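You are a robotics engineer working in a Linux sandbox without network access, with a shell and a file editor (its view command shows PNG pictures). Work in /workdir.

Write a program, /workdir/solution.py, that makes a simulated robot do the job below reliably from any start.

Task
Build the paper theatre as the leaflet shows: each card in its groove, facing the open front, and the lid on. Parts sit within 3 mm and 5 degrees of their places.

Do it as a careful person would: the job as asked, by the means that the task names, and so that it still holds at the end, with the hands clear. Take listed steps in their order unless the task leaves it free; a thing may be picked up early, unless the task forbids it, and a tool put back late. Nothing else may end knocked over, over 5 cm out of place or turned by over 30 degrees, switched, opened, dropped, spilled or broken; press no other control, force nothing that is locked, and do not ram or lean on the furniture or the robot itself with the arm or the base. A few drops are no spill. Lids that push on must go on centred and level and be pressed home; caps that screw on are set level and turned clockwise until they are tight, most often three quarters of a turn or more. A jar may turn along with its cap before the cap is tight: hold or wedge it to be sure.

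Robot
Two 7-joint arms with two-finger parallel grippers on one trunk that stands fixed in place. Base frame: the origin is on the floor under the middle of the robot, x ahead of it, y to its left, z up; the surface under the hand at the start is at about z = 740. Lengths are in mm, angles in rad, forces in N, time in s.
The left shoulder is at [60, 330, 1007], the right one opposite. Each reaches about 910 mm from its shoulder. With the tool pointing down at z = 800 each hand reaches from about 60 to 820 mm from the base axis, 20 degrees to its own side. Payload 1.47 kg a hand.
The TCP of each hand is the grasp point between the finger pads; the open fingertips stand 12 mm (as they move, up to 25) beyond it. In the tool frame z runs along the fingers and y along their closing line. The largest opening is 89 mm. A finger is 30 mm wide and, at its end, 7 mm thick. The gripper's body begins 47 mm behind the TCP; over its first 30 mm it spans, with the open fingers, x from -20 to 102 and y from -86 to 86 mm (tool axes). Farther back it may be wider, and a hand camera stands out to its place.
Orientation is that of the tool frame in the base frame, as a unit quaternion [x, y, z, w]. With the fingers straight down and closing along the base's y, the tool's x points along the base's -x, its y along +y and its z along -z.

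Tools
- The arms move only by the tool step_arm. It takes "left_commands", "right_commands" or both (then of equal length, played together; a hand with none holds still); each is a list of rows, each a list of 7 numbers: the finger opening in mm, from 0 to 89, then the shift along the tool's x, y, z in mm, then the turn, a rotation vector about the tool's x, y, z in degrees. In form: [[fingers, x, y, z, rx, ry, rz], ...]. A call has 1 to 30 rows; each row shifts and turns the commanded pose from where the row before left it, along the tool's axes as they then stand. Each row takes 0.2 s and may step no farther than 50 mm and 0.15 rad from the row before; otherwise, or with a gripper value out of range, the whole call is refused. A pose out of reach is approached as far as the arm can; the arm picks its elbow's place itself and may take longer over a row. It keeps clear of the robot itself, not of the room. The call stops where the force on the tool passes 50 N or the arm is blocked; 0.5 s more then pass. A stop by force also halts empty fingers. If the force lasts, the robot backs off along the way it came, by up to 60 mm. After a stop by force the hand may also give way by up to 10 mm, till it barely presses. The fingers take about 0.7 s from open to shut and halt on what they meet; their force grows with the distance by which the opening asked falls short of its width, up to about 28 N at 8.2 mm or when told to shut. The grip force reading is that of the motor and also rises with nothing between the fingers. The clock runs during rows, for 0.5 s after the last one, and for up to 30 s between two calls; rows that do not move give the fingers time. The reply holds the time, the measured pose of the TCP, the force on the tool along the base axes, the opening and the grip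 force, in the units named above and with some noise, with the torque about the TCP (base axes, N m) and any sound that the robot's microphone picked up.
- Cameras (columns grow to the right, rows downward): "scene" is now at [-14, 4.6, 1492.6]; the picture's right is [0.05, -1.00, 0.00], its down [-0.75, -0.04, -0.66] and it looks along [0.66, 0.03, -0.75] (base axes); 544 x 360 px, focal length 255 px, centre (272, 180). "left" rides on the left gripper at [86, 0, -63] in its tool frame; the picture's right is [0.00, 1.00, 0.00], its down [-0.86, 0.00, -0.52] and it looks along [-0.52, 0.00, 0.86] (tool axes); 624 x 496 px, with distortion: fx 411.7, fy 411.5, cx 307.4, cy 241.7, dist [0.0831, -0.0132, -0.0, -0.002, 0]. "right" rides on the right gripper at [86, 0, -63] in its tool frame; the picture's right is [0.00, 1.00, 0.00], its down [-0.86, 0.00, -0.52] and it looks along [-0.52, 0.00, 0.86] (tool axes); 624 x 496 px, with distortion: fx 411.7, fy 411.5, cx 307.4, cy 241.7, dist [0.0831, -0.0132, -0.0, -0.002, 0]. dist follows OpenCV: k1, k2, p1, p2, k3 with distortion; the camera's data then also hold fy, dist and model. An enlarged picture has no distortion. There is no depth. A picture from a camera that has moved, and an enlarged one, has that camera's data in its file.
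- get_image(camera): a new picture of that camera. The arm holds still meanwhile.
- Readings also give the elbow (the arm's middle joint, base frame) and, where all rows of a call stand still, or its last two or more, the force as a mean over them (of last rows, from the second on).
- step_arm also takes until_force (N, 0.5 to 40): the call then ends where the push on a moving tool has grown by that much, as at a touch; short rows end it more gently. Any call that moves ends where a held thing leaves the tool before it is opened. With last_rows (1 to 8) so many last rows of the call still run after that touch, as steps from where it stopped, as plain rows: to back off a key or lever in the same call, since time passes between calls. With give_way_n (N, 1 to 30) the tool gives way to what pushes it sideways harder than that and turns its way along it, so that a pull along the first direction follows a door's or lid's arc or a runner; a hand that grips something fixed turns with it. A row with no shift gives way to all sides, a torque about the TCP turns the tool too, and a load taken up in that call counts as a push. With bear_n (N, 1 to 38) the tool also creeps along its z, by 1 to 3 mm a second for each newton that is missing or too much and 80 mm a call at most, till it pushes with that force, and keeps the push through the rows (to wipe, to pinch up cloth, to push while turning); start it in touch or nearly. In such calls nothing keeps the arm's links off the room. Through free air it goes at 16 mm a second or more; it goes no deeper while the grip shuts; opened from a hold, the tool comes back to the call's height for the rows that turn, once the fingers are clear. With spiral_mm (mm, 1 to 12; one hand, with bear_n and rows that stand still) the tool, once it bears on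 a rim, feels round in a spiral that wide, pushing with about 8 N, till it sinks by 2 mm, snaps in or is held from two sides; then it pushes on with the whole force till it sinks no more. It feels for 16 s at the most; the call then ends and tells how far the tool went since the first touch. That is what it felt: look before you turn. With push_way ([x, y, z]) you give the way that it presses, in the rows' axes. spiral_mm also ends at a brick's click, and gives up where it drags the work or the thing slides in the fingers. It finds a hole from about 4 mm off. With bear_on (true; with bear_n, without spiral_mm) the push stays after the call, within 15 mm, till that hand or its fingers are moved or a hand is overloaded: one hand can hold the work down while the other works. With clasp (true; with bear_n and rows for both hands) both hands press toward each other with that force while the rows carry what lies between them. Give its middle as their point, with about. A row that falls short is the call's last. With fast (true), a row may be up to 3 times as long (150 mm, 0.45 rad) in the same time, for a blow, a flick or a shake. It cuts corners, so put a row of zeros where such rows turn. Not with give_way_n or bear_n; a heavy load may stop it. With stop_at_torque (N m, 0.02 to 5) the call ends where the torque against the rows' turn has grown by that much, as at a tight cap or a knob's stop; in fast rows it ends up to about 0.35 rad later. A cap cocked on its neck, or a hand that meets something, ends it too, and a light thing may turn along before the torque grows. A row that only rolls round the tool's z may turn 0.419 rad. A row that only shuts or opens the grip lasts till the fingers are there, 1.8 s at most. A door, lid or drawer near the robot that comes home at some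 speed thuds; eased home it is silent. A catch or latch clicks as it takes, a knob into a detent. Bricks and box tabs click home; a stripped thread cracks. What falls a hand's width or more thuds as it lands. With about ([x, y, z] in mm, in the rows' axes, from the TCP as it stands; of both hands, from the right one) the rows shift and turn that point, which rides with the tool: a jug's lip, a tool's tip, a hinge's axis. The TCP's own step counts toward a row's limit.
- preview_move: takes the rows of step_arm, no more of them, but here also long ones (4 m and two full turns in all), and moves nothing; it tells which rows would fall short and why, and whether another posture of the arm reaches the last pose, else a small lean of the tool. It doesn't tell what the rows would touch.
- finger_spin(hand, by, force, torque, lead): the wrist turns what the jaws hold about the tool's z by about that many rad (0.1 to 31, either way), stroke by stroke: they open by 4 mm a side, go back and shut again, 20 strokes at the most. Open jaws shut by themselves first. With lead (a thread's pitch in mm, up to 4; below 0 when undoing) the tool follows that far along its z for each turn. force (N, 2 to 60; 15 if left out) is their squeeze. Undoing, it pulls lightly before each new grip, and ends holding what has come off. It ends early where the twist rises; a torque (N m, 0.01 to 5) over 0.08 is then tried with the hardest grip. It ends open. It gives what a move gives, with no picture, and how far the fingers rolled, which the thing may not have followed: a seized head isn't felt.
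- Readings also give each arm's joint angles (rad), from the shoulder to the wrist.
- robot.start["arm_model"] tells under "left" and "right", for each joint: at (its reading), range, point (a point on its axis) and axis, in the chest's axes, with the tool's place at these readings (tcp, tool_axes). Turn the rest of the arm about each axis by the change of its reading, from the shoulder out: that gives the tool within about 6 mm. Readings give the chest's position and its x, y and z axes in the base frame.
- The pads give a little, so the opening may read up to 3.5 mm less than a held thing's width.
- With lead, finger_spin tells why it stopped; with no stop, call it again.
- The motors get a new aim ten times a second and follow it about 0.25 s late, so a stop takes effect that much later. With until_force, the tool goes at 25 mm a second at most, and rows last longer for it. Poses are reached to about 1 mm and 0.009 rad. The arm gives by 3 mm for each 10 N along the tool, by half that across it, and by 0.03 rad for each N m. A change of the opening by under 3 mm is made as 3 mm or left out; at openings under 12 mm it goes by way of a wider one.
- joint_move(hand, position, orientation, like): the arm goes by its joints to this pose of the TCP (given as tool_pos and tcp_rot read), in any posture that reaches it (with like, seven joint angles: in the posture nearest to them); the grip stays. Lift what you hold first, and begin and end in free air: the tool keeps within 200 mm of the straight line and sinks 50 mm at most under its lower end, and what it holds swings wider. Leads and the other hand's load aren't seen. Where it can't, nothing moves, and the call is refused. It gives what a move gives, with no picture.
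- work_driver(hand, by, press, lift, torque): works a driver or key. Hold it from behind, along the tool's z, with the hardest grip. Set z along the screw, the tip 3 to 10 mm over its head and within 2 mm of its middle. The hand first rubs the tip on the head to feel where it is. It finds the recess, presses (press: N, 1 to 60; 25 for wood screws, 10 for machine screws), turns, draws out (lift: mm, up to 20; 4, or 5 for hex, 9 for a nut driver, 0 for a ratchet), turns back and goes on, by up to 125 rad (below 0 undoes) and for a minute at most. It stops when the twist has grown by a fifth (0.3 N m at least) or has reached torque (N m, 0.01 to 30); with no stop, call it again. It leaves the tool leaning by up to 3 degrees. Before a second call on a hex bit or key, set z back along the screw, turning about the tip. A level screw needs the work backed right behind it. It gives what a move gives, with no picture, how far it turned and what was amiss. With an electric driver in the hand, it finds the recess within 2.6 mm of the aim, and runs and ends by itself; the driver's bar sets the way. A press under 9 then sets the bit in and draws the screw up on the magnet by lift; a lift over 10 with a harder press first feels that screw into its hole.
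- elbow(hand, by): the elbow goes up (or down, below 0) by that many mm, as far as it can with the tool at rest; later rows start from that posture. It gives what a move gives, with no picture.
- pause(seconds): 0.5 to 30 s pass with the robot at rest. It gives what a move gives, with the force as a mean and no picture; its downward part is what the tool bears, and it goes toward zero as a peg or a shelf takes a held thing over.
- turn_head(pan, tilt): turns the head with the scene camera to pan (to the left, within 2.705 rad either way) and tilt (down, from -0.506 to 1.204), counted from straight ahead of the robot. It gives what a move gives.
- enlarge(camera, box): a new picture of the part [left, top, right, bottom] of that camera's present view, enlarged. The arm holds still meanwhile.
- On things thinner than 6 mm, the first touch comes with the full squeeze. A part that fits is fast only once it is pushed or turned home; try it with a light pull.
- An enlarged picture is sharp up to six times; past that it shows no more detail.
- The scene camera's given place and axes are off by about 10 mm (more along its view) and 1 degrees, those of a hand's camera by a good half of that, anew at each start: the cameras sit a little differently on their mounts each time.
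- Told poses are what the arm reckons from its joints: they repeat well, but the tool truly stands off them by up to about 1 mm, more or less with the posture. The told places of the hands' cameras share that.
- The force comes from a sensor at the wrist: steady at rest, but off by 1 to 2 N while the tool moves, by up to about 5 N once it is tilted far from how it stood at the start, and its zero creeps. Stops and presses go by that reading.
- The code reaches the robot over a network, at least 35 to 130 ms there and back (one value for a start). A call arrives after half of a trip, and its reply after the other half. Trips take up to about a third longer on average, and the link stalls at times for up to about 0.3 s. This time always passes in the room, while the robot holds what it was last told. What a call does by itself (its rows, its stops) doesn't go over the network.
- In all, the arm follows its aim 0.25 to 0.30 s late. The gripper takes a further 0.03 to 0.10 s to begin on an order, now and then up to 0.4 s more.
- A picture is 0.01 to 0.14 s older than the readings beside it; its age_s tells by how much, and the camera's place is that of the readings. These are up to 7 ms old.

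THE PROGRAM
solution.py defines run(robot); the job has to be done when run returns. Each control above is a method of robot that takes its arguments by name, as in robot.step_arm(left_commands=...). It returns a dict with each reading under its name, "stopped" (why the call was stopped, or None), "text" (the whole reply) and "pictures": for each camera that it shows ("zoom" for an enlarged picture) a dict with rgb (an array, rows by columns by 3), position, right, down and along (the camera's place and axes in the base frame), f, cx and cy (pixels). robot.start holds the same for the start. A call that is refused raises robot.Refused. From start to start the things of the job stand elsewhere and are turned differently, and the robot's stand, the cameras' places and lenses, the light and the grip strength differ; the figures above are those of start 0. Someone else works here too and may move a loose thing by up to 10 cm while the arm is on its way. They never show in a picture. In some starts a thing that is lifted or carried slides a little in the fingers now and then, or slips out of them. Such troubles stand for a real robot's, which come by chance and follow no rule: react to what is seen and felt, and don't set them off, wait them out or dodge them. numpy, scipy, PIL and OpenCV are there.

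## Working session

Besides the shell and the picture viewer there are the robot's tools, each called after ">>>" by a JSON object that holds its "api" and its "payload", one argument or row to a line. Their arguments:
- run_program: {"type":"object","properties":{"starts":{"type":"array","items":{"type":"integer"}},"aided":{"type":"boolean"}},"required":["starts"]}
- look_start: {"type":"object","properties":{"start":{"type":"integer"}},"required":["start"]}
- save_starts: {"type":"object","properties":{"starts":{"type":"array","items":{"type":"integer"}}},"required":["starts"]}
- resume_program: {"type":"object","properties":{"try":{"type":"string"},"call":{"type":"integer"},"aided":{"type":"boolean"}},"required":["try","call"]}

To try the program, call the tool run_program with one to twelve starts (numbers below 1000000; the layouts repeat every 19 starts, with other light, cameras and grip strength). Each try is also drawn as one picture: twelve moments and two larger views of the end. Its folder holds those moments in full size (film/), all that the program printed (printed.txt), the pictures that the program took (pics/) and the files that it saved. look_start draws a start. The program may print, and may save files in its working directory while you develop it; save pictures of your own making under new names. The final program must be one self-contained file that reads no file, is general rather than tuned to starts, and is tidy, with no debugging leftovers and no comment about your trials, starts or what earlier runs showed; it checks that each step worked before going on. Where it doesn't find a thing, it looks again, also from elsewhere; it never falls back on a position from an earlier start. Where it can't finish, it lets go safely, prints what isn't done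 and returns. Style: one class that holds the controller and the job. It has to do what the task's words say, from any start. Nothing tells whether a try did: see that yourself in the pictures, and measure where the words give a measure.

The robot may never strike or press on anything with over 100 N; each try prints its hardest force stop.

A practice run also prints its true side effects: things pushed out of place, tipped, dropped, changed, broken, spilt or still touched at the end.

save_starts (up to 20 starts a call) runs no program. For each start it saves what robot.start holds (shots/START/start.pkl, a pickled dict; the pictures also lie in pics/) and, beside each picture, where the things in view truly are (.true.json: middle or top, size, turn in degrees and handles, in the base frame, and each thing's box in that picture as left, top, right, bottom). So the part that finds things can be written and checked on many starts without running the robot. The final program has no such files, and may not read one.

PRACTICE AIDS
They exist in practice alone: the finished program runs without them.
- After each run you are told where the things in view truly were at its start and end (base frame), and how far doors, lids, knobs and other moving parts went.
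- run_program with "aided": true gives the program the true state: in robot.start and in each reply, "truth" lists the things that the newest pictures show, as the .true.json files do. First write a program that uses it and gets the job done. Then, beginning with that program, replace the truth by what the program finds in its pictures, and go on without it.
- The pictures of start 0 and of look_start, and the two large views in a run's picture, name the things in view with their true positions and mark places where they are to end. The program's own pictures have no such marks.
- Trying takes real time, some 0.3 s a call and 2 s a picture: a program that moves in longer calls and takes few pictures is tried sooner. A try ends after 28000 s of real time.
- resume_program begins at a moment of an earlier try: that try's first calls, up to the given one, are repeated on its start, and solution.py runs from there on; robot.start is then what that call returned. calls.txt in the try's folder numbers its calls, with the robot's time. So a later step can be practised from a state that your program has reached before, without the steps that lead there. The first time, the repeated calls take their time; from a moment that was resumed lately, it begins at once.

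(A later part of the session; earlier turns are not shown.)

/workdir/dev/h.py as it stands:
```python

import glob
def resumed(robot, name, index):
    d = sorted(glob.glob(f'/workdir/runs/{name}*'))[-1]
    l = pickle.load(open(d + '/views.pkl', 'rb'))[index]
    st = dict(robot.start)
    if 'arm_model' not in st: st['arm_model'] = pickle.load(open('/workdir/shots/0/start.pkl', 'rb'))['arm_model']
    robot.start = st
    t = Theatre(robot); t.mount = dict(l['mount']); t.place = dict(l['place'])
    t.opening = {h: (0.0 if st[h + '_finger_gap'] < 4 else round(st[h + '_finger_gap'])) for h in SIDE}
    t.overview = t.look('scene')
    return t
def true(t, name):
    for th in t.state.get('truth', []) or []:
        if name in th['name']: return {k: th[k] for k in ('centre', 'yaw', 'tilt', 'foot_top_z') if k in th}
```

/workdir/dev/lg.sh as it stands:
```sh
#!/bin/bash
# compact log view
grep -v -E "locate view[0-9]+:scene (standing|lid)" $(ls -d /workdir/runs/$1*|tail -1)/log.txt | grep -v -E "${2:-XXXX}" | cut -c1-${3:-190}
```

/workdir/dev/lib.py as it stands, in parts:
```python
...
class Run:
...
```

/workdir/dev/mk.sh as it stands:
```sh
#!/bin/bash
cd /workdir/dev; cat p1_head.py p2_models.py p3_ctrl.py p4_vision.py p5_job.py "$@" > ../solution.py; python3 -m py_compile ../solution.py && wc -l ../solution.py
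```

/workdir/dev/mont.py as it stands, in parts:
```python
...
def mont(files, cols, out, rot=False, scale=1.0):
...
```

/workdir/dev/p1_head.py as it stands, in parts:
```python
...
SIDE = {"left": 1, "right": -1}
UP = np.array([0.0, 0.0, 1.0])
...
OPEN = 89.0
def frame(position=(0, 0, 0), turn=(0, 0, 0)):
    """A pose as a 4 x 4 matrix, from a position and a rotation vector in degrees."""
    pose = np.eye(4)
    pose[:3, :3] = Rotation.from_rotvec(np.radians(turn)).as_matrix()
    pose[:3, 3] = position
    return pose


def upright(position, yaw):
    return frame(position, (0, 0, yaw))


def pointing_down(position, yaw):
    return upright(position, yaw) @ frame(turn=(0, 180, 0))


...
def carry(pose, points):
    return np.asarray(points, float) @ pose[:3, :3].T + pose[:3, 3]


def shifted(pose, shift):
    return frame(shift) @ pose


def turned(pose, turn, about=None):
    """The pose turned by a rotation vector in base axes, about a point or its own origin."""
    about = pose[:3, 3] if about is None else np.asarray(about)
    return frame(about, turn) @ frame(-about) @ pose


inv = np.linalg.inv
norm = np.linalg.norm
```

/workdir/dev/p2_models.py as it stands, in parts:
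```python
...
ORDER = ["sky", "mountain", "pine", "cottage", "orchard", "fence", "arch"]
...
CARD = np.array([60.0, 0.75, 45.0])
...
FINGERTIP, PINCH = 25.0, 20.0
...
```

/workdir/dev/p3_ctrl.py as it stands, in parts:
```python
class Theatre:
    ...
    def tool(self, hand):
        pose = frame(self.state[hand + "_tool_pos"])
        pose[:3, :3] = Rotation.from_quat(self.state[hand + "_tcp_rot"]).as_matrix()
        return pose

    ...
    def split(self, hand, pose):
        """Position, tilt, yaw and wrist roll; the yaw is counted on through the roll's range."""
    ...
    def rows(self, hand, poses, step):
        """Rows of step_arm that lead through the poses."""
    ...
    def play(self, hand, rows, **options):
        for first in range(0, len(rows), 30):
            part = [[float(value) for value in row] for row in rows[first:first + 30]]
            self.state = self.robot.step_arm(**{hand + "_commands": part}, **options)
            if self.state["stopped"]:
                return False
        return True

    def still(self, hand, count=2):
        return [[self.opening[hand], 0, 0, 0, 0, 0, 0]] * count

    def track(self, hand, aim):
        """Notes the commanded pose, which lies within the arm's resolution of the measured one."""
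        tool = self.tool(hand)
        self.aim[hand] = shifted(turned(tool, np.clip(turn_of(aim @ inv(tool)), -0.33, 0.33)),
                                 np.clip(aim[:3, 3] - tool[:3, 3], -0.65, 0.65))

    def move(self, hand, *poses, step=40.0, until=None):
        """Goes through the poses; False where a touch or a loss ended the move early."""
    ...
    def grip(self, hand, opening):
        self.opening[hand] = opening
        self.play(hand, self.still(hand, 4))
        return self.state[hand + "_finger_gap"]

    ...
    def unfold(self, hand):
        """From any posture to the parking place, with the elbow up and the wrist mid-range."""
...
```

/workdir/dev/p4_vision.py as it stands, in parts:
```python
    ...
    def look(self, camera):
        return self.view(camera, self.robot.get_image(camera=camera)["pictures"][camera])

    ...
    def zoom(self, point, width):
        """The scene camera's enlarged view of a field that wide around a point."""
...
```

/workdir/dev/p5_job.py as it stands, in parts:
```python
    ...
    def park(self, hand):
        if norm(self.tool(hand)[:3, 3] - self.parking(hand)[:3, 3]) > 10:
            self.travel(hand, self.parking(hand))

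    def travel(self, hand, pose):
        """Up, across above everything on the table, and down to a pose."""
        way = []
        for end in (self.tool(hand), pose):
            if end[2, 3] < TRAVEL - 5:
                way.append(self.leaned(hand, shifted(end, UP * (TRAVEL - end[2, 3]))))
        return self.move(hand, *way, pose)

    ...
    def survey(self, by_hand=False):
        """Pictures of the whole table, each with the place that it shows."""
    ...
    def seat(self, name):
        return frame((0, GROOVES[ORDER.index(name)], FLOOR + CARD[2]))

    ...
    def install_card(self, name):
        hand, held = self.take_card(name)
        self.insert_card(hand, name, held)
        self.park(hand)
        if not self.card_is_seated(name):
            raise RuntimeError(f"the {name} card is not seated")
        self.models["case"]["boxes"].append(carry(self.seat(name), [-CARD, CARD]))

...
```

```bash
cd /workdir/dev; ./lg.sh 017 XXX 260; python3 - <<'E'
from lib import *
R=Run('017')
mont([R(i)['rgb'][:,:,::-1] for i in range(1,len(R.log))],3,'m.png',scale=0.7)
E
```

```text
372.0 #3 left [-0.23 0.10 -0.11 1.74 0.01 1.30 -1.92]
376.8 #5 right [-0.18 0.10 -0.17 1.74 0.02 1.30 -1.93]
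   STOP #7 step_arm: stopped in row 10 (left hand): the force on the tool changed by as much as  F [0.1, 0.0, -0.2] [0.4, -0.2, -0.5] T [-0.01, 0.0, 0.01] [0.04, 0.05, 0.01] gap 0.0 30.0
385.2 #8 touch 0.00 <646.60 24.40 764.20 127.37 -127.19 0.00> [-0.10 0.20 -0.40]
387.9 #9 bear 0.00 <647.10 24.10 764.20 127.37 -127.19 0.00> [-2.50 1.30 4.30] t: 387.9
left_tool_pos: [647.1, 24.1, 764.2]
left_tcp_rot: [0.708, -0.707, 0.0, 0.0]
left_wrist_force: [-2.5, 1.3, 4.3]
left_mean force: [-2.32, 1.37, 4.0]
left_torque: [0.03, 0.04, 0.01]
left_finger_
389.9 #10 open 20 <648.70 24.30 765.10 -127.30 126.94 -0.36> [1.60 0.50 2.80] 19.90 0.10
392.4 #11 open 30 <648.10 24.30 764.80 127.29 -127.11 0.18> [0.60 0.60 3.10] 29.60 0.20
394.4 #12 open 38 <647.60 24.00 764.00 -127.38 127.02 -0.18> [0.60 0.50 2.30] 37.60 0.00
396.4 #13 open 44 <647.40 24.10 763.50 -127.38 127.02 -0.18> [0.80 0.40 2.50] 44.10 0.20
398.3 #14 open 48 <647.10 24.10 763.00 -127.30 126.94 -0.36> [0.50 0.50 2.70] 48.10 0.00
400.1 #15 open 52 <646.60 24.00 762.50 127.46 -127.10 0.00> [-0.10 0.70 3.00] 52.40 0.40
402.0 #16 open 56 <647.20 23.80 762.80 127.38 -127.02 0.18> [-0.80 0.70 3.70] 56.40 0.10
403.8 #17 open 60 <646.90 23.80 762.50 127.46 -127.10 0.18> [-0.70 0.50 3.70] 59.70 0.70
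405.1 #20 {centre:[648.00 24.00 741.00] yaw:-89.00 tilt:90 foot_top_z:[740.00 742.00]}
410.6 #23 grip left 20.00 -> 20.30
   STOP #26 step_arm: stopped in row 11 (left hand): the force on the tool changed by as much as  F [0.0, -0.3, -0.2] [-0.1, -0.5, -0.4] T [0.04, 0.02, 0.0] [0.09, -0.01, 0.02] gap 0.0 30.0
421.6 #27 touch 0.00 <301.80 452.00 765.90 180.00 -0.18 -0.18> [0.30 -0.30 -0.10]
424.3 #28 bear 0.00 <301.90 452.10 765.80 180.00 -0.18 -0.18> [-0.80 -0.50 2.80] t: 424.3
left_tool_pos: [301.9, 452.1, 765.8]
left_tcp_rot: [1.0, -0.001, -0.001, 0.0]
left_wrist_force: [-0.8, -0.5, 2.8]
left_mean force: [-1.12, -0.69, 3.84]
left_torque: [0.02, 0.04, 0.01]
left_fi
427.3 #29 dragged <301.20 552.40 764.50 180.00 -0.18 -0.18> [0.20 -0.10 -0.60] t: 427.3
left_tool_pos: [301.2, 552.4, 764.5]
left_tcp_rot: [1.0, -0.001, -0.001, 0.0]
left_wrist_force: [0.2, -0.1, -0.6]
left_mean force: [0.17, -0.1, -0.08]
left_torque: [0.02, 0.03, 0.0]
left_fing
428.6 #31 {centre:[286.00 486.00 741.00] yaw:-91.00 tilt:90 foot_top_z:[740.00 742.00]}
   STOP #33 step_arm: stopped in row 8 (left hand): the force on the tool changed by as much as w F [0.1, 0.3, 0.4] [0.4, 0.0, -0.5] T [-0.02, 0.02, 0.0] [0.02, 0.06, 0.01] gap 70.5 30.0
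436.7 #34 touch 70.00 <343.70 280.50 760.20 -179.77 0.18 -0.18> [0.20 0.20 0.20]
439.3 #35 bear 70.00 <344.00 280.70 760.20 180.00 0.18 0.36> [-0.90 -0.10 3.20] t: 439.3
left_tool_pos: [344.0, 280.7, 760.2]
left_tcp_rot: [1.0, 0.001, 0.002, 0.0]
left_wrist_force: [-0.9, -0.1, 3.2]
left_mean force: [-1.08, 0.05, 4.1]
left_torque: [0.01, -0.01, -0.01]
left_fing
444.0 #36 turned <377.50 315.30 760.00 126.87 -127.04 -0.18> [-1.20 -0.30 4.30] t: 444.0
left_tool_pos: [377.5, 315.3, 760.0]
left_tcp_rot: [-0.707, 0.708, 0.001, -0.004]
left_wrist_force: [-1.2, -0.3, 4.3]
left_mean force: [-1.22, -0.33, 4.46]
left_torque: [0.01, -0.04, 0.04]
le
445.2 #38 {centre:[377.00 284.00 741.00] yaw:-131.00 tilt:90 foot_top_z:[740.00 742.00]}
real 57
```

```bash
cd /workdir/dev; cat > x3.py <<'E'

PINCH = 45.0
def _run(robot):
    t = resumed(robot, '014_start102', 33)
    t.survey()
    for name in ORDER[:2]: t.models["case"]["boxes"].append(carry(t.seat(name), [-CARD, CARD]))
    for name in ORDER[2:]: t.install_card(name)
E
./mk.sh debug.py h.py x3.py; grep -E "seated|STOP" ../runs/014_start102/log.txt | cut -c1-100; grep -E "view3[0-4]" ../runs/014_start102/log.txt | cut -c1-100
```

```text
977 ../solution.py
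133.9 #67 seated sky [0.85 0.83] <-0.01 42.06 56.86 -0.03 -0.04 0.01>
166.7 #85 seated mountain [0.86 0.91] <-0.01 27.06 56.84 -0.07 0.03 0.00>
   STOP #92 step_arm: stopped in row 16 (left hand): the held thing left the tool; the commanded  F 
151.1 #79 locate view31:scene mountain -> [1.00 <466.22 39.36 896.69 3.10 3.28 -89.99>]
151.1 #79 locate view31:scene case -> [0.82 <439.32 40.33 739.90 -0.09 -0.13 -89.92>]
166.7 #85 locate view33:scene case -> [0.83 <438.96 40.43 740.15 -0.07 -0.09 -89.89>]
170.2 #87 locate view34:left standing pine -> [0.98 <698.05 445.49 790.93 1.22 -1.32 -91.07>]
```

>>> {"api": "resume_program", "payload": {
  "try": "014_start102",
  "call": 85
}}

```text
start 102: the program ran to its end; ended at 184 s after 12 calls; force stops 0; side effects: none; picture: runs/018_start102/film.png
truly, at the start (base frame, mm): theatre case middle [649.0, 111.0, 791.0], turned -41.0 degrees; sky card middle [712.0, -306.0, 791.0], turned -101.0 degrees; mountain card middle [615.0, 307.0, 791.0], turned -91.0 degrees; pine card middle [698.0, 445.0, 791.0], turned -91.0 degrees; cottage card middle [618.0, -292.0, 791.0], turned -101.0 degrees; orchard card middle [543.0, 448.0, 791.0], turned -91.0 degrees; fence card middle [690.0, -164.0, 791.0], turned -101.0 degrees; arch card middle [773.0, 304.0, 791.0], turned -91.0 degrees; theatre lid middle [547.0, -146.0, 763.0], turned -101.0 degrees; paper theatre parts board middle [614.0, -215.0, 749.0], turned -101.0 degrees; paper theatre parts board middle [658.0, 376.0, 749.0], turned -91.0 degrees
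truly, at the end (base frame, mm): theatre case middle [439.0, 39.0, 791.0], turned -90.0 degrees; sky card middle [481.0, 40.0, 797.0], turned -90.0 degrees; mountain card middle [466.0, 40.0, 797.0], turned -90.0 degrees; pine card middle [498.0, 129.0, 785.0], turned -89.0 degrees; cottage card middle [618.0, -292.0, 791.0], turned -101.0 degrees; orchard card middle [543.0, 448.0, 791.0], turned -91.0 degrees; fence card middle [690.0, -164.0, 791.0], turned -101.0 degrees; arch card middle [774.0, 304.0, 791.0], turned -91.0 degrees; theatre lid middle [547.0, -146.0, 763.0], turned -101.0 degrees; paper theatre parts board middle [614.0, -215.0, 749.0], turned -101.0 degrees
RuntimeError: the pine slipped out of the fingers
```

```bash
cd /workdir/dev; ./lg.sh 018 "locate|^  File|^    " 170
```

```text
176.9 #9 grip left 0.00 -> 0.80
   STOP #11 step_arm: stopped in row 16 (left hand): the held thing left the tool; the commanded  F [0.0, -0.2, 0.0] [0.0, -0.5, 0.2] T [0.03, 0.03, 0.0] [0.08, 0.0, 0.01
Traceback (most recent call last):
RuntimeError: the pine slipped out of the fingers
real 15
```

```bash
cd /workdir/dev; cat >> h.py <<'E'
def touch(t, h, x, y, yaw, op, force=3, tilt=(0, 0, 0), z=740, down=6):
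    t.opening[h] = op
    tip = FINGERTIP - 12 * (op / OPEN) ** 2
    def at(d): return turned(pointing_down((x, y, z + tip + d), yaw), tilt, (x, y, z + d))
    t.travel(h, at(12 + 0.3 * norm(tilt)))
    t.move(h, at(-down), step=1.5, until=3)
    if force: t.play(h, t.still(h, 5), bear_n=force)
    t.note('touch', op, t.tool(h), t.state[h + '_wrist_force']); t.track(h, t.tool(h))
def up(t, h, name=None):
    t.track(h, t.tool(h)); t.move(h, shifted(t.tool(h), UP * 60))
    if name: t.zoom(t.tool(h)[:3, 3] - UP * 80, 500); t.note(name, true(t, name))
def slide(t, h, shift, force, step=10, parts=2):
    for i in range(parts):
        o = {'bear_n': force} if force else {}
        t.play(h, t.rows(h, [shifted(t.aim[h], np.array(shift) / parts)], step), **o)
        t.aim[h] = shifted(t.aim[h], np.array(shift) / parts); t.track(h, t.aim[h])
        t.note('  slid', t.tool(h)[:3, 3], t.state[h + '_wrist_force'])
E
cat > x4.py <<'E'

def _run(robot):
    t = resumed(robot, '014_start101', 22)
    for hh in SIDE: t.unfold(hh)
    h = 'right'
    y = -421
    for force, step, tilt in ((1.5, 5, (0, 0, 0)), (10, 5, (0, 0, 0)), (4, 1.5, (0, 0, 0)), (4, 5, (0, 25, 0)), (4, 5, (25, 0, 0))):
        t.note('PRESS', force, step, tilt)
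        touch(t, h, 283, y - 15, 180, 0.0, force, tilt); slide(t, h, (0, 30, 0), force, step); up(t, h)
        t.look(h); tr = true(t, 'sky'); t.note(tr); y = tr['centre'][1] if tr else y
    t.park(h); h = 'left'
    t.note('PUSH narrow side')
    touch(t, h, 378 - 45 - 22, 281, 180, 60.0, 2); slide(t, h, (47, 0, 0), 2, 5); up(t, h); t.look(h); t.note(true(t, 'pine'))
    t.note('PUSH outer face')
    touch(t, h, 282, 451 - 60 - 15, 180, 0.0, 2); slide(t, h, (0, 48, 0), 2, 5); up(t, h); t.look(h); t.note(true(t, 'mountain'))
    t.note('PUSH in window, no bear')
    touch(t, h, 281, 151, 180, 0.0, 0); slide(t, h, (0, 80, 0), 0, 5); up(t, h); t.look(h); t.note(true(t, 'orchard'))
    t.park(h)
    t.state = robot.turn_head(pan=0.9, tilt=1.0); t.look('scene')
    t.state = robot.turn_head(pan=-0.9, tilt=1.0); t.look('scene')
E
./mk.sh debug.py h.py x4.py
```

```text
1007 ../solution.py
```

>>> {"api": "resume_program", "payload": {
  "try": "015_start101",
  "call": 157,
  "aided": true
}}

```text
start 101: the program ran to its end; ended at 501 s after 74 calls; force stops 0; side effects: none; picture: runs/019_start101/film.png
truly, at the start (base frame, mm): theatre case middle [608.0, 122.0, 791.0], turned 88.0 degrees; sky card middle [705.0, -291.0, 791.0], turned -90.0 degrees; mountain card middle [563.0, 312.0, 791.0], turned -90.0 degrees; pine card middle [642.0, 453.0, 791.0], turned -90.0 degrees; cottage card middle [610.0, -296.0, 791.0], turned -90.0 degrees; orchard card middle [487.0, 452.0, 791.0], turned -90.0 degrees; fence card middle [656.0, -156.0, 791.0], turned -90.0 degrees; arch card middle [721.0, 313.0, 791.0], turned -90.0 degrees; theatre lid middle [512.0, -166.0, 763.0], turned -90.0 degrees; paper theatre parts board middle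 [592.0, -221.0, 749.0], turned -90.0 degrees; paper theatre parts board middle [604.0, 382.0, 749.0], turned -90.0 degrees
truly, at the end (base frame, mm): theatre case middle [450.0, 31.0, 791.0], turned -90.0 degrees; sky card middle [266.0, -399.0, 741.0], turned -90.0 degrees; mountain card middle [282.0, 491.0, 741.0], turned -90.0 degrees; pine card middle [418.0, 281.0, 741.0], turned -89.0 degrees; cottage card middle [377.0, -250.0, 741.0], turned -90.0 degrees; orchard card middle [284.0, 195.0, 741.0], turned -90.0 degrees; fence card middle [281.0, -100.0, 741.0], turned -90.0 degrees; arch card middle [647.0, 24.0, 741.0], turned -90.0 degrees; theatre lid middle [511.0, -166.0, 763.0], turned -90.0 degrees; paper theatre parts board middle [611.0, 384.0, 749.0], turned -89.0 degrees; paper theatre parts board middle [591.0, -221.0, 749.0], turned -90.0 degrees
```

```bash
cd /workdir/dev; ./lg.sh 019 STOP 160; python3 - <<'E'
from lib import *
R=Run('019'); n=len(R.log)
mont([R(i)['rgb'][:,:,::-1] for i in (n-2,n-1)],2,'m.png',scale=1.3)
E
```

```text
376.7 #5 PRESS 1.50 5 [0 0 0]
386.4 #9 touch 0.00 <283.60 -436.00 766.10 179.89 0.00 0.00> [-0.30 -0.10 1.90]
387.6 #10   slid [282.50 -421.40 766.20] [-0.50 -0.50 0.20]
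388.8 #11   slid [283.60 -406.50 765.90] [0.00 -1.30 2.70]
390.3 #13 {centre:[285.00 -410.00 741.00] yaw:-90.00 tilt:90 foot_top_z:[740.00 742.00]}
390.3 #13 PRESS 10 5 [0 0 0]
398.6 #17 touch 0.00 <283.30 -424.90 765.50 179.89 0.00 0.00> [-2.50 1.10 9.10]
399.9 #18   slid [285.00 -411.00 765.80] [0.20 -3.40 7.80]
401.1 #19   slid [285.10 -396.00 765.60] [0.00 -4.30 8.30]
402.6 #21 {centre:[258.00 -440.00 741.00] yaw:-90.00 tilt:90 foot_top_z:[740.00 742.00]}
402.6 #21 PRESS 4 1.50 [0 0 0]
411.3 #25 touch 0.00 <282.40 -454.10 766.10 -179.77 -0.18 0.18> [1.00 0.40 2.40]
413.9 #26   slid [282.90 -438.90 766.10] [0.20 -1.30 2.50]
416.6 #27   slid [282.10 -423.40 766.10] [-0.20 -1.40 3.40]
418.0 #29 {centre:[263.00 -423.00 741.00] yaw:-90.00 tilt:90 foot_top_z:[740.00 742.00]}
418.0 #29 PRESS 4 5 [0 25 0]
427.0 #33 touch 0.00 <293.90 -438.70 769.70 175.79 0.18 -38.69> [0.20 0.40 4.70]
428.3 #34   slid [293.40 -423.40 769.80] [0.70 -1.80 3.40]
429.5 #35   slid [293.30 -408.40 769.90] [-0.20 -2.10 4.60]
431.0 #37 {centre:[264.00 -409.00 741.00] yaw:-90.00 tilt:90 foot_top_z:[740.00 742.00]}
431.0 #37 PRESS 4 5 [25 0 0]
441.0 #41 touch 0.00 <283.10 -434.40 765.10 -154.82 -0.16 -0.00> [-0.70 -0.10 4.10]
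442.2 #42   slid [282.90 -419.90 765.50] [-0.10 -0.30 0.10]
443.5 #43   slid [283.20 -404.50 765.50] [0.30 -0.50 0.00]
444.9 #45 {centre:[266.00 -399.00 741.00] yaw:-90.00 tilt:90 foot_top_z:[740.00 742.00]}
450.0 #46 PUSH narrow side
459.7 #50 touch 60.00 <311.60 280.90 761.00 180.00 0.36 0.00> [-1.20 0.10 2.80]
461.3 #51   slid [334.70 280.80 760.80] [-1.50 -0.40 2.10]
462.9 #52   slid [357.20 280.90 761.00] [-4.70 -0.30 5.40]
464.4 #54 {centre:[418.00 281.00 741.00] yaw:-89.00 tilt:90 foot_top_z:[740.00 742.00]}
464.4 #54 PUSH outer face
473.6 #58 touch 0.00 <283.90 376.60 764.30 -179.77 -0.18 -0.18> [-0.60 -0.30 2.20]
475.3 #59   slid [282.90 400.30 764.20] [-0.10 0.30 -0.60]
476.9 #60   slid [283.70 424.30 764.30] [-0.10 -0.20 0.30]
478.4 #62 {centre:[282.00 491.00 741.00] yaw:-90.00 tilt:90 foot_top_z:[740.00 742.00]}
478.4 #62 PUSH in window, no bear
486.6 #65 touch 0.00 <279.80 151.10 764.40 -179.88 0.36 0.18> [-0.10 0.00 -0.60]
488.9 #66   slid [281.10 190.10 765.50] [0.40 -2.00 4.40]
491.1 #67   slid [280.80 230.80 765.80] [-0.60 -2.00 5.90]
492.6 #69 {centre:[284.00 195.00 741.00] yaw:-90.00 tilt:90 foot_top_z:[740.00 742.00]}
real 98
```

View /workdir/dev/m.png

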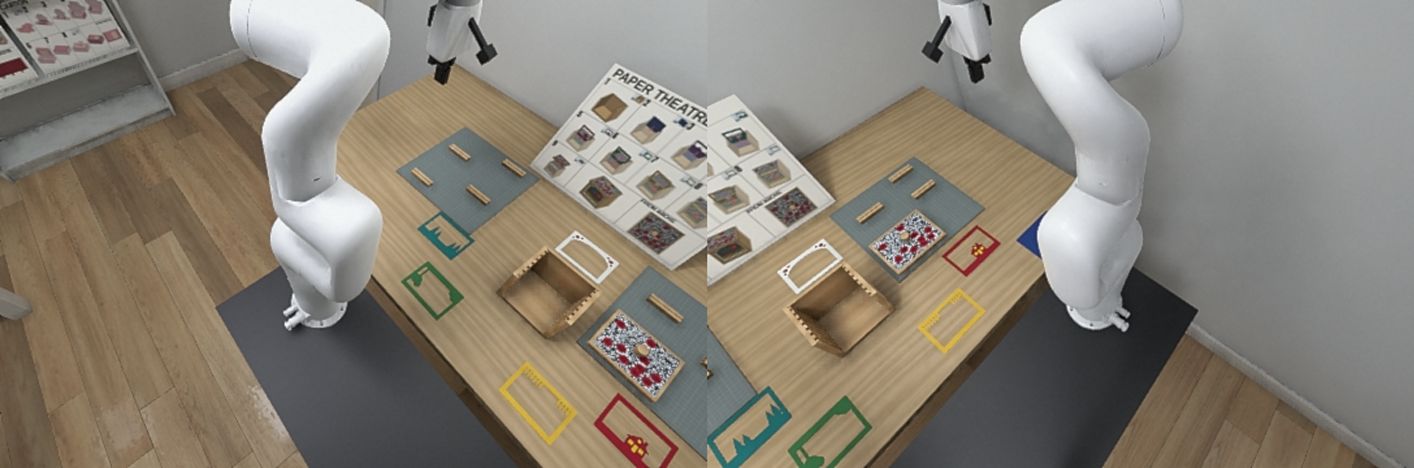

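```bash
cd /workdir/dev; cat >> h.py <<'E'
def scoop(t, h, near, yaw, L, flip, gap=40.0, t0=3.0, t1=20.0, over=0.2, floor=740.0, step=4, shots=()):
    """near: middle of the near edge; yaw: frame whose +y is the push direction."""
    t.opening[h] = gap
    tip = FINGERTIP - 12 * (gap / OPEN) ** 2
    E = upright((*near, floor), yaw)
    def at(y, z, tilt): return E @ frame((0, y, z), (tilt, 0, 0)) @ pointing_down((0, gap / 2, tip), 180 * flip)
    t.travel(h, at(-8, 12, t0))
    t.move(h, at(-8, -6, t0), step=1.5, until=3)
    t.play(h, t.still(h, 5), bear_n=1.5); t.track(h, t.tool(h))
    P = lambda: carry(inv(E) @ t.tool(h), (0, gap / 2 * (1 if flip else -1), tip))
    t.note('down', P(), t.state[h + '_wrist_force'])
    z0 = P()[2]
    for i in range(12):
        t.play(h, t.rows(h, [at(P()[1] + 6, P()[2], t0)], 2), bear_n=1.5); t.track(h, t.tool(h))
        F = np.array(t.state[h + '_wrist_force']); t.note(' push', P(), F)
        if F @ E[:3, 1] < -2.2: break
    y0 = P()[1]
    way = []
    for a in np.radians(np.arange(2, 41, 2)):
        way.append(at(y0 + L * (1 - np.cos(a)) + over * L * np.sin(a), z0 + L * np.sin(a), t0 + (t1 - t0) * min(a / 0.5, 1)))
    t.move(h, *way, step=step); t.note('arc', P(), t.state[h + '_wrist_force'])
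    t.zoom(carry(E, (0, y0 + 45, 40)), 300); t.look(h)
    a = np.radians(90 - t1); y1 = y0 + L + over * L * 0.4
    t.move(h, at(y1 - (L - 20) * np.cos(a) - 10, z0 + (L - 20) * np.sin(a), t1), step=4); t.note('up', P(), t.state[h + '_wrist_force'])
    t.zoom(carry(E, (0, y0 + 45, 40)), 300); t.look(h)
    t.grip(h, 0.0); t.note('shut', t.state[h + '_wrist_force'])
    t.move(h, shifted(t.tool(h), UP * 40), step=10)
    t.zoom(carry(E, (0, y0 + 45, 40)), 300); t.look(h)
E
cat > x5.py <<'E'

def _run(robot):
    t = resumed(robot, '014_start101', 22)
    for hh in SIDE: t.unfold(hh)
    scoop(t, 'left', (333, 281), -90, 90, 1)
    t.note(true(t, 'pine'))
E
./mk.sh debug.py h.py x5.py
```

```text
1021 ../solution.py
```

>>> {"api": "resume_program", "payload": {
  "try": "015_start101",
  "call": 157,
  "aided": true
}}

```text
start 101: the program ran to its end; ended at 399 s after 20 calls; force stops 0; side effects: none; picture: runs/020_start101/film.png
truly, at the start (base frame, mm): theatre case middle [608.0, 122.0, 791.0], turned 88.0 degrees; sky card middle [705.0, -291.0, 791.0], turned -90.0 degrees; mountain card middle [563.0, 312.0, 791.0], turned -90.0 degrees; pine card middle [642.0, 453.0, 791.0], turned -90.0 degrees; cottage card middle [610.0, -296.0, 791.0], turned -90.0 degrees; orchard card middle [487.0, 452.0, 791.0], turned -90.0 degrees; fence card middle [656.0, -156.0, 791.0], turned -90.0 degrees; arch card middle [721.0, 313.0, 791.0], turned -90.0 degrees; theatre lid middle [512.0, -166.0, 763.0], turned -90.0 degrees; paper theatre parts board middle [592.0, -221.0, 749.0], turned -90.0 degrees; paper theatre parts board middle [604.0, 382.0, 749.0], turned -90.0 degrees
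truly, at the end (base frame, mm): theatre case middle [450.0, 31.0, 791.0], turned -90.0 degrees; sky card middle [283.0, -421.0, 741.0], turned -90.0 degrees; mountain card middle [282.0, 451.0, 741.0], turned -90.0 degrees; pine card middle [378.0, 281.0, 741.0], turned -90.0 degrees; cottage card middle [377.0, -250.0, 741.0], turned -90.0 degrees; orchard card middle [281.0, 151.0, 741.0], turned -89.0 degrees; fence card middle [281.0, -100.0, 741.0], turned -90.0 degrees; arch card middle [647.0, 24.0, 741.0], turned -90.0 degrees; theatre lid middle [511.0, -166.0, 763.0], turned -90.0 degrees; paper theatre parts board middle [604.0, 382.0, 749.0], turned -90.0 degrees; paper theatre parts board middle [591.0, -221.0, 749.0], turned -90.0 degrees
```

```bash
cd /workdir/dev; cat > last.py <<'E'
import sys
from lib import *
name=sorted(glob.glob('/workdir/runs/*'))[-1].split('/')[-1]
R=Run(name); n=len(R.log); k=int(sys.argv[1]); cols=int(sys.argv[2]); sc=float(sys.argv[3])
ids=[i for i in range(n) if len(sys.argv)<5 or R.log[i]['hand'] in sys.argv[4]][-k:]
mont([cv2.putText(cv2.resize(R(i)['rgb'][:,:,::-1],(624,int(624*R(i)['rgb'].shape[0]/R(i)['rgb'].shape[1]))),str(i),(5,30),0,1,(0,255,0),2) for i in ids],cols,'m.png',scale=sc)
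E
./lg.sh 020 STOP 160; python3 last.py 6 3 0.7
```

```text
385.7 #9 down [0.42 -7.76 1.76] [-0.30 0.70 2.00]
386.9 #10  push [0.21 -3.06 1.86] [-2.40 -0.10 4.40]
392.0 #11 arc [-0.39 30.67 58.39] [-0.20 0.50 -0.50]
394.9 #14 up [-0.19 60.17 67.29] [-0.30 0.40 -0.40]
397.0 #17 grip left 0.00 -> 0.00
397.0 #17 shut [-0.40 0.50 -0.40]
398.8 #20 {centre:[378.00 281.00 741.00] yaw:-90.00 tilt:90 foot_top_z:[740.00 742.00]}
real 21
```

View /workdir/dev/m.png

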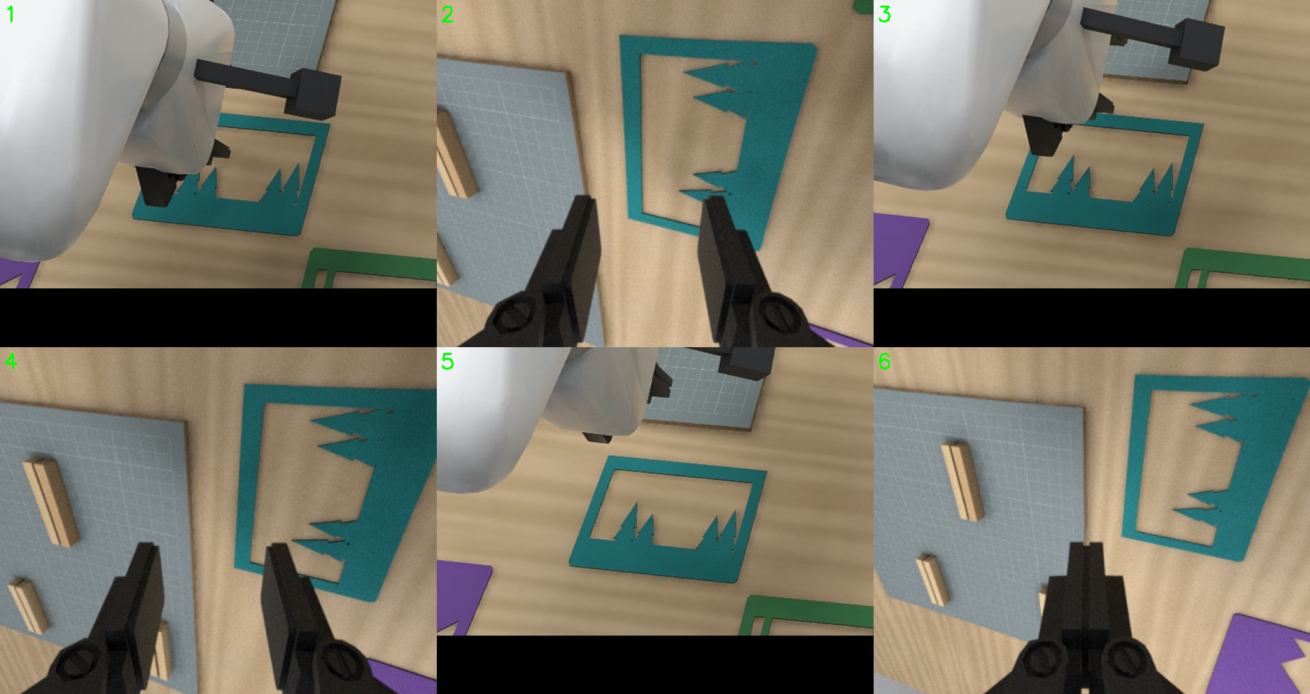

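```bash
cd /workdir/dev; python3 - <<'E'
s=open('h.py').read()
s=s.replace("FINGERTIP - 12 * (gap / OPEN) ** 2","25 - 0.0021 * (gap - 15) ** 2").replace("FINGERTIP - 12 * (op / OPEN) ** 2","25 - 0.0021 * (op - 15) ** 2")
a=s.index("    for i in range(12):"); b=s.index("    y0 = P()[1]")
s=s[:a]+"""    t.play(h, t.rows(h, [at(push, P()[2], t0)], 3), bear_n=1.5); t.track(h, t.tool(h))
    t.note(' push', P(), t.state[h + '_wrist_force']); z0 = P()[2]
"""+s[b:]
s=s.replace("L, flip, gap","L, flip, push, gap")
open('h.py','w').write(s)
E
sed -i 's/-90, 90, 1)/-90, 90, 1, 36)/' x5.py; ./mk.sh debug.py h.py x5.py
```

```text
1019 ../solution.py
```

>>> {"api": "resume_program", "payload": {
  "try": "015_start101",
  "call": 157,
  "aided": true
}}

```text
start 101: the program ran to its end; ended at 402 s after 20 calls; force stops 0; side effects: none; picture: runs/021_start101/film.png
truly, at the start (base frame, mm): theatre case middle [608.0, 122.0, 791.0], turned 88.0 degrees; sky card middle [705.0, -291.0, 791.0], turned -90.0 degrees; mountain card middle [563.0, 312.0, 791.0], turned -90.0 degrees; pine card middle [642.0, 453.0, 791.0], turned -90.0 degrees; cottage card middle [610.0, -296.0, 791.0], turned -90.0 degrees; orchard card middle [487.0, 452.0, 791.0], turned -90.0 degrees; fence card middle [656.0, -156.0, 791.0], turned -90.0 degrees; arch card middle [721.0, 313.0, 791.0], turned -90.0 degrees; theatre lid middle [512.0, -166.0, 763.0], turned -90.0 degrees; paper theatre parts board middle [592.0, -221.0, 749.0], turned -90.0 degrees; paper theatre parts board middle [604.0, 382.0, 749.0], turned -90.0 degrees
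truly, at the end (base frame, mm): theatre case middle [450.0, 31.0, 791.0], turned -90.0 degrees; sky card middle [283.0, -421.0, 741.0], turned -90.0 degrees; mountain card middle [282.0, 451.0, 741.0], turned -90.0 degrees; pine card middle [412.0, 281.0, 741.0], turned -89.0 degrees; cottage card middle [377.0, -250.0, 741.0], turned -90.0 degrees; orchard card middle [281.0, 151.0, 741.0], turned -89.0 degrees; fence card middle [281.0, -100.0, 741.0], turned -90.0 degrees; arch card middle [647.0, 24.0, 741.0], turned -90.0 degrees; theatre lid middle [511.0, -166.0, 763.0], turned -90.0 degrees; paper theatre parts board middle [606.0, 383.0, 749.0], turned -89.0 degrees; paper theatre parts board middle [591.0, -221.0, 749.0], turned -90.0 degrees
```

```bash
cd /workdir/dev; ./lg.sh 021 STOP 160; python3 last.py 6 3 0.7
```

```text
385.8 #9 down [0.60 -8.10 0.47] [-0.60 0.40 2.00]
389.5 #10  push [0.35 34.76 0.58] [-2.50 -0.40 3.40]
394.5 #11 arc [0.10 68.02 57.60] [-0.30 0.40 -0.70]
397.4 #14 up [0.40 98.92 65.70] [-0.40 0.50 -0.70]
399.5 #17 grip left 0.00 -> 0.00
399.5 #17 shut [-0.50 0.40 -0.50]
401.4 #20 {centre:[412.00 281.00 741.00] yaw:-89.00 tilt:90 foot_top_z:[740.00 742.00]}
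real 21
```

View /workdir/dev/m.png

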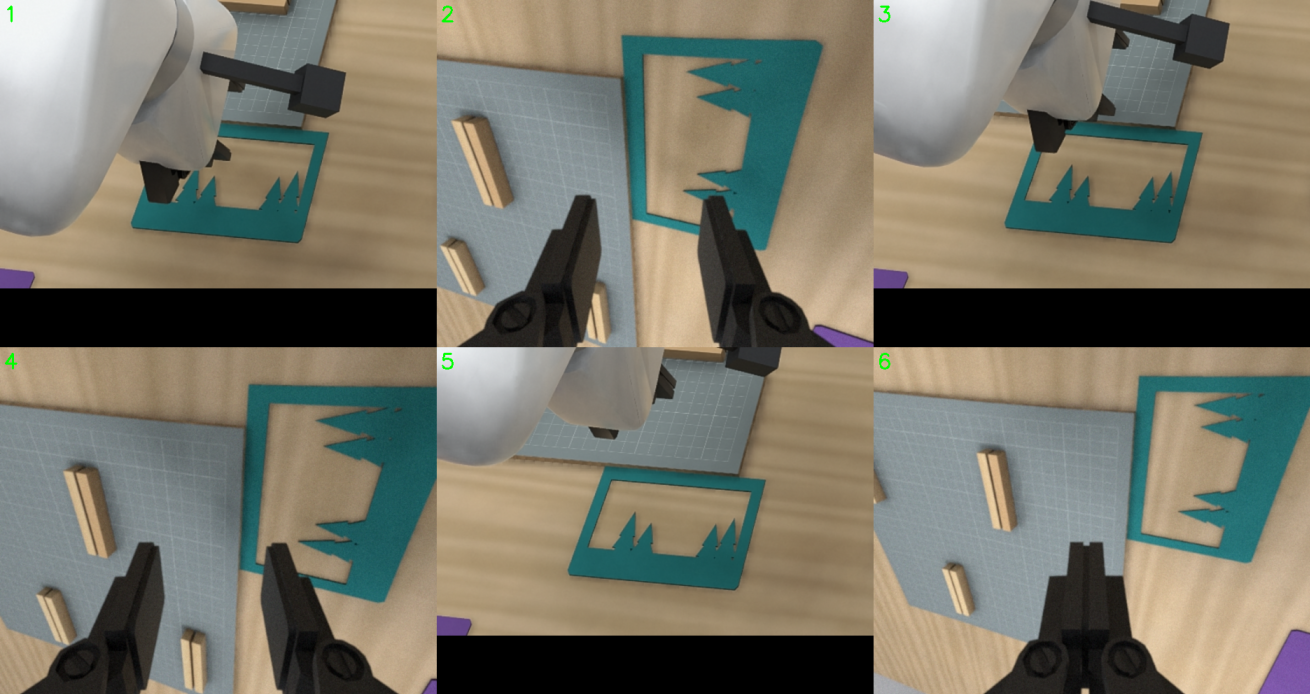

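```bash
cd /workdir/dev; cat > x6.py <<'E'

def _run(robot):
    t = resumed(robot, '014_start101', 22)
    for hh in SIDE: t.unfold(hh)
    h = 'left'; gap = 40.0; t.opening[h] = gap; tip = 23.7; flip = 1
    x = 333
    for t0, fw, rise, step in ((3, 10, 10, 5), (0, 10, 10, 5), (7, 10, 10, 5), (3, 6, 12, 10)):
        E = upright((x, 281 + 30, 740), -90)
        def at(y, z, tilt): return E @ frame((0, y, z), (tilt, 0, 0)) @ pointing_down((0, gap / 2, tip), 180 * flip)
        P = lambda: carry(inv(E) @ t.tool(h), (0, gap / 2 * (1 if flip else -1), tip))
        push = 34 if x == 333 else 1.5
        t.travel(h, at(-8, 12, t0)); t.move(h, at(-8, -6, t0), step=1.5, until=3)
        t.play(h, t.still(h, 5), bear_n=1.5); t.track(h, t.tool(h))
        t.play(h, t.rows(h, [at(push - 5, P()[2], t0)], 3), bear_n=1.5); t.track(h, t.tool(h)); z0 = P()[2]
        t.note('ready', t0, P(), t.state[h + '_wrist_force'])
        t.move(h, at(push, z0, t0), at(push + fw, z0 + rise, t0), step=step); t.note('risen', P(), t.state[h + '_wrist_force'])
        t.look(h); t.note(true(t, 'pine'))
        t.move(h, at(push - 15, z0 + 40, t0)); t.look(h); tr = true(t, 'pine'); t.note(tr); x = tr['centre'][0] - 45
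E
./mk.sh debug.py h.py x6.py
```

```text
1031 ../solution.py
```

>>> {"api": "resume_program", "payload": {
  "try": "015_start101",
  "call": 157,
  "aided": true
}}

```text
start 101: the program ran to its end; ended at 431 s after 41 calls; force stops 0; side effects: none; picture: runs/022_start101/film.png
truly, at the start (base frame, mm): theatre case middle [608.0, 122.0, 791.0], turned 88.0 degrees; sky card middle [705.0, -291.0, 791.0], turned -90.0 degrees; mountain card middle [563.0, 312.0, 791.0], turned -90.0 degrees; pine card middle [642.0, 453.0, 791.0], turned -90.0 degrees; cottage card middle [610.0, -296.0, 791.0], turned -90.0 degrees; orchard card middle [487.0, 452.0, 791.0], turned -90.0 degrees; fence card middle [656.0, -156.0, 791.0], turned -90.0 degrees; arch card middle [721.0, 313.0, 791.0], turned -90.0 degrees; theatre lid middle [512.0, -166.0, 763.0], turned -90.0 degrees; paper theatre parts board middle [592.0, -221.0, 749.0], turned -90.0 degrees; paper theatre parts board middle [604.0, 382.0, 749.0], turned -90.0 degrees
truly, at the end (base frame, mm): theatre case middle [450.0, 31.0, 791.0], turned -90.0 degrees; sky card middle [283.0, -421.0, 741.0], turned -90.0 degrees; mountain card middle [282.0, 451.0, 741.0], turned -90.0 degrees; pine card middle [403.0, 278.0, 741.0], turned -96.0 degrees; cottage card middle [377.0, -250.0, 741.0], turned -90.0 degrees; orchard card middle [281.0, 151.0, 741.0], turned -89.0 degrees; fence card middle [281.0, -100.0, 741.0], turned -90.0 degrees; arch card middle [647.0, 24.0, 741.0], turned -90.0 degrees; theatre lid middle [511.0, -166.0, 763.0], turned -90.0 degrees; paper theatre parts board middle [604.0, 382.0, 749.0], turned -90.0 degrees; paper theatre parts board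 middle [591.0, -221.0, 749.0], turned -90.0 degrees
```

```bash
cd /workdir/dev; ./lg.sh 022 STOP 160
```

```text
388.9 #10 ready 3 [0.02 28.03 1.71] [-1.00 -0.50 2.00]
391.0 #11 risen [0.06 44.74 11.65] [0.00 -0.10 -0.80]
391.0 #12 {centre:[403.00 278.00 741.00] yaw:-96.00 tilt:90 foot_top_z:[740.00 742.00]}
392.4 #14 {centre:[403.00 278.00 741.00] yaw:-96.00 tilt:90 foot_top_z:[740.00 742.00]}
401.9 #19 ready 0 [-0.09 -4.47 1.37] [-1.10 -0.30 1.40]
403.9 #20 risen [-0.25 11.73 10.84] [0.00 0.10 -0.40]
403.9 #21 {centre:[403.00 278.00 741.00] yaw:-96.00 tilt:90 foot_top_z:[740.00 742.00]}
405.3 #23 {centre:[403.00 278.00 741.00] yaw:-96.00 tilt:90 foot_top_z:[740.00 742.00]}
415.0 #28 ready 7 [0.15 -4.08 1.05] [-1.60 0.00 2.90]
417.0 #29 risen [-0.58 12.00 10.10] [-0.20 0.20 -0.30]
417.0 #30 {centre:[403.00 278.00 741.00] yaw:-96.00 tilt:90 foot_top_z:[740.00 742.00]}
418.4 #32 {centre:[403.00 278.00 741.00] yaw:-96.00 tilt:90 foot_top_z:[740.00 742.00]}
428.2 #37 ready 3 [0.12 -4.53 0.49] [-0.40 0.50 0.60]
429.8 #38 risen [-0.21 8.30 12.26] [0.10 0.20 -0.50]
429.8 #39 {centre:[403.00 278.00 741.00] yaw:-96.00 tilt:90 foot_top_z:[740.00 742.00]}
431.2 #41 {centre:[403.00 278.00 741.00] yaw:-96.00 tilt:90 foot_top_z:[740.00 742.00]}
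real 41
```

```bash
cd /workdir/dev; cat > x6.py <<'E'

def _run(robot):
    t = resumed(robot, '014_start101', 22)
    for hh in SIDE: t.unfold(hh)
    h = 'left'; gap = 40.0; t.opening[h] = gap; tip = 23.7; flip = 1
    x, y = 333, 281
    for t0, fw, rise, step in ((2.5, 10, 10, 5), (0, 10, 10, 5), (6, 10, 10, 5), (2.5, 6, 12, 10)):
        E = upright((x, y, 740), -90)
        def at(y, z, tilt): return E @ frame((0, y, z), (tilt, 0, 0)) @ pointing_down((0, gap / 2, tip), 180 * flip)
        P = lambda: carry(inv(E) @ t.tool(h), (0, gap / 2 * (1 if flip else -1), tip))
        push = 34 if x == 333 else 1.5
        t.travel(h, at(-10, 12, t0)); t.move(h, at(-10, -6, t0), step=1.5, until=3); z0 = P()[2]
        t.move(h, at(-10, z0 - 2, t0)); t.aim[h] = at(-10, z0 - 2, t0); t.note('pressed', t0, z0, P(), t.state[h + '_wrist_force'])
        t.move(h, at(push, z0 - 2, t0), at(push + fw + 2, z0 + rise, t0), step=step); t.note('risen', P(), t.state[h + '_wrist_force'])
        t.look(h); t.note(true(t, 'pine'))
        t.move(h, at(push - 15, z0 + 40, t0)); t.look(h); tr = true(t, 'pine'); t.note(tr); x = tr['centre'][0] - 45; y = tr['centre'][1]
E
./mk.sh debug.py h.py x6.py
```

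```text
1029 ../solution.py
```

>>> {"api": "resume_program", "payload": {
  "try": "015_start101",
  "call": 157,
  "aided": true
}}

```text
start 101: the program ran to its end; ended at 427 s after 37 calls; force stops 0; side effects: none; picture: runs/023_start101/film.png
truly, at the start (base frame, mm): theatre case middle [608.0, 122.0, 791.0], turned 88.0 degrees; sky card middle [705.0, -291.0, 791.0], turned -90.0 degrees; mountain card middle [563.0, 312.0, 791.0], turned -90.0 degrees; pine card middle [642.0, 453.0, 791.0], turned -90.0 degrees; cottage card middle [610.0, -296.0, 791.0], turned -90.0 degrees; orchard card middle [487.0, 452.0, 791.0], turned -90.0 degrees; fence card middle [656.0, -156.0, 791.0], turned -90.0 degrees; arch card middle [721.0, 313.0, 791.0], turned -90.0 degrees; theatre lid middle [512.0, -166.0, 763.0], turned -90.0 degrees; paper theatre parts board middle [592.0, -221.0, 749.0], turned -90.0 degrees; paper theatre parts board middle [604.0, 382.0, 749.0], turned -90.0 degrees
truly, at the end (base frame, mm): theatre case middle [450.0, 31.0, 791.0], turned -90.0 degrees; sky card middle [283.0, -421.0, 741.0], turned -90.0 degrees; mountain card middle [282.0, 451.0, 741.0], turned -90.0 degrees; pine card middle [420.0, 280.0, 741.0], turned -89.0 degrees; cottage card middle [377.0, -250.0, 741.0], turned -90.0 degrees; orchard card middle [281.0, 151.0, 741.0], turned -89.0 degrees; fence card middle [281.0, -100.0, 741.0], turned -90.0 degrees; arch card middle [647.0, 24.0, 741.0], turned -90.0 degrees; theatre lid middle [511.0, -166.0, 763.0], turned -90.0 degrees; paper theatre parts board middle [612.0, 384.0, 749.0], turned -89.0 degrees; paper theatre parts board middle [591.0, -221.0, 749.0],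 turned -90.0 degrees
```

```bash
cd /workdir/dev; ./lg.sh 023 STOP 160
```

```text
385.3 #9 pressed 2.50 0.55 [0.36 -9.98 0.47] [0.10 -1.20 2.10]
389.0 #10 risen [0.02 45.96 11.25] [-0.10 0.10 -0.60]
389.0 #11 {centre:[414.00 281.00 741.00] yaw:-89.00 tilt:90 foot_top_z:[740.00 742.00]}
390.5 #13 {centre:[414.00 281.00 741.00] yaw:-89.00 tilt:90 foot_top_z:[740.00 742.00]}
399.0 #17 pressed 0 1.97 [0.13 -10.03 1.74] [0.30 0.10 2.40]
401.5 #18 risen [0.09 12.73 11.97] [-0.50 -0.10 -0.40]
401.5 #19 {centre:[415.00 281.00 741.00] yaw:-89.00 tilt:90 foot_top_z:[740.00 742.00]}
403.0 #21 {centre:[415.00 281.00 741.00] yaw:-89.00 tilt:90 foot_top_z:[740.00 742.00]}
411.3 #25 pressed 6 0.96 [0.12 -10.09 0.89] [-0.80 0.10 2.10]
413.7 #26 risen [0.26 12.95 11.66] [-0.20 -0.20 -0.70]
413.7 #27 {centre:[419.00 280.00 741.00] yaw:-89.00 tilt:90 foot_top_z:[740.00 742.00]}
415.3 #29 {centre:[419.00 280.00 741.00] yaw:-89.00 tilt:90 foot_top_z:[740.00 742.00]}
423.6 #33 pressed 2.50 0.65 [0.22 -10.54 0.55] [0.10 0.20 2.20]
425.5 #34 risen [0.43 8.66 12.65] [0.10 0.00 -0.70]
425.5 #35 {centre:[420.00 280.00 741.00] yaw:-89.00 tilt:90 foot_top_z:[740.00 742.00]}
426.8 #37 {centre:[420.00 280.00 741.00] yaw:-89.00 tilt:90 foot_top_z:[740.00 742.00]}
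real 33
```

```bash
cd /workdir/dev; cat >> h.py <<'E'
def push(t, h, card, edge, length, radius=None, op=60.0, force=6, step=8, floor=740.0, pitch=2.0):
    """card: flat frame (x width, y toward top); edge: 0..3 quarter turns of the push direction from +x."""
    half = (60, 45)[edge % 2]; t.opening[h] = op; tip = 25 - 0.0021 * (op - 15) ** 2
    F = card @ frame(turn=(0, 0, 90 * edge))
    def moved(s): return F @ (frame((s, 0, 0)) if radius is None or s < 0 else frame((0, radius, 0), (0, 0, np.degrees(s / radius))) @ frame((0, -radius, 0)))
    holds = [frame((-half, 0, 0), (0, pitch, 0)) @ pointing_down((-15, 0, tip), f) for f in (0, 180)]
    hold = min(holds, key=lambda q: max(abs(t.split(h, moved(s) @ q)[1]) for s in (0, length)))
    start = moved(-7) @ hold
    t.travel(h, shifted(start, UP * 12)); t.move(h, shifted(start, UP * -6), step=1.5, until=3)
    t.play(h, t.still(h, 4), bear_n=force); t.track(h, t.tool(h)); dz = t.aim[h][2, 3] - start[2, 3]
    t.note('down', dz, t.state[h + '_wrist_force'])
    t.play(h, t.rows(h, [shifted(moved(s) @ hold, UP * dz) for s in np.linspace(0, length, int(length / step) + 1)], step + 4) + t.still(h), bear_n=force)
    t.note('pushed', t.state[h + '_wrist_force'], inv(moved(length) @ hold) @ t.tool(h)); t.track(h, t.tool(h))
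    t.move(h, t.aim[h] @ frame((0, 0, -3)), shifted(t.aim[h], UP * 120))
    t.look(h)
    return moved(length) @ frame(turn=(0, 0, -90 * edge))
E
cat > x7.py <<'E'

def _run(robot):
    t = resumed(robot, '014_start101', 22)
    for hh in SIDE: t.unfold(hh)
    h = 'left'
    c = upright((282, 451, 740), 90)
    c = push(t, h, c, 0, 170); t.note(c, true(t, 'mountain'))
    c = push(t, h, c, 3, 150, 150, op=80); t.note(c, true(t, 'mountain'))
    c = push(t, h, c, 1, 150, -150, op=80); t.note(c, true(t, 'mountain'))
    c = push(t, h, c, 3, 100, -110, op=80); t.note(c, true(t, 'mountain'))
    c = push(t, h, c, 1, 100, 110, op=80); t.note(c, true(t, 'mountain'))
    t.park(h)
    for x in (170, 300):
      for y in (580, 650):
        for down in (0, 20):
          for swing in (0, 30):
            for roll in (90, -90):
                pose = turned(frame((x - 35, y, 745), (0, 90 + down, 0)) @ frame(turn=(0, 0, roll)), (0, 0, swing))
                rows = t.rows(h, [shifted(pose, UP * 200), pose], 400)
                r = robot.preview_move(left_commands=[[float(v) for v in row] for row in rows[:30]])
                t.note(x, y, down, swing, roll, len(rows), r['text'][:230].replace('\n', ' '))
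    t.note(list(r))
E
./mk.sh debug.py h.py x7.py
```

```text
1051 ../solution.py
```

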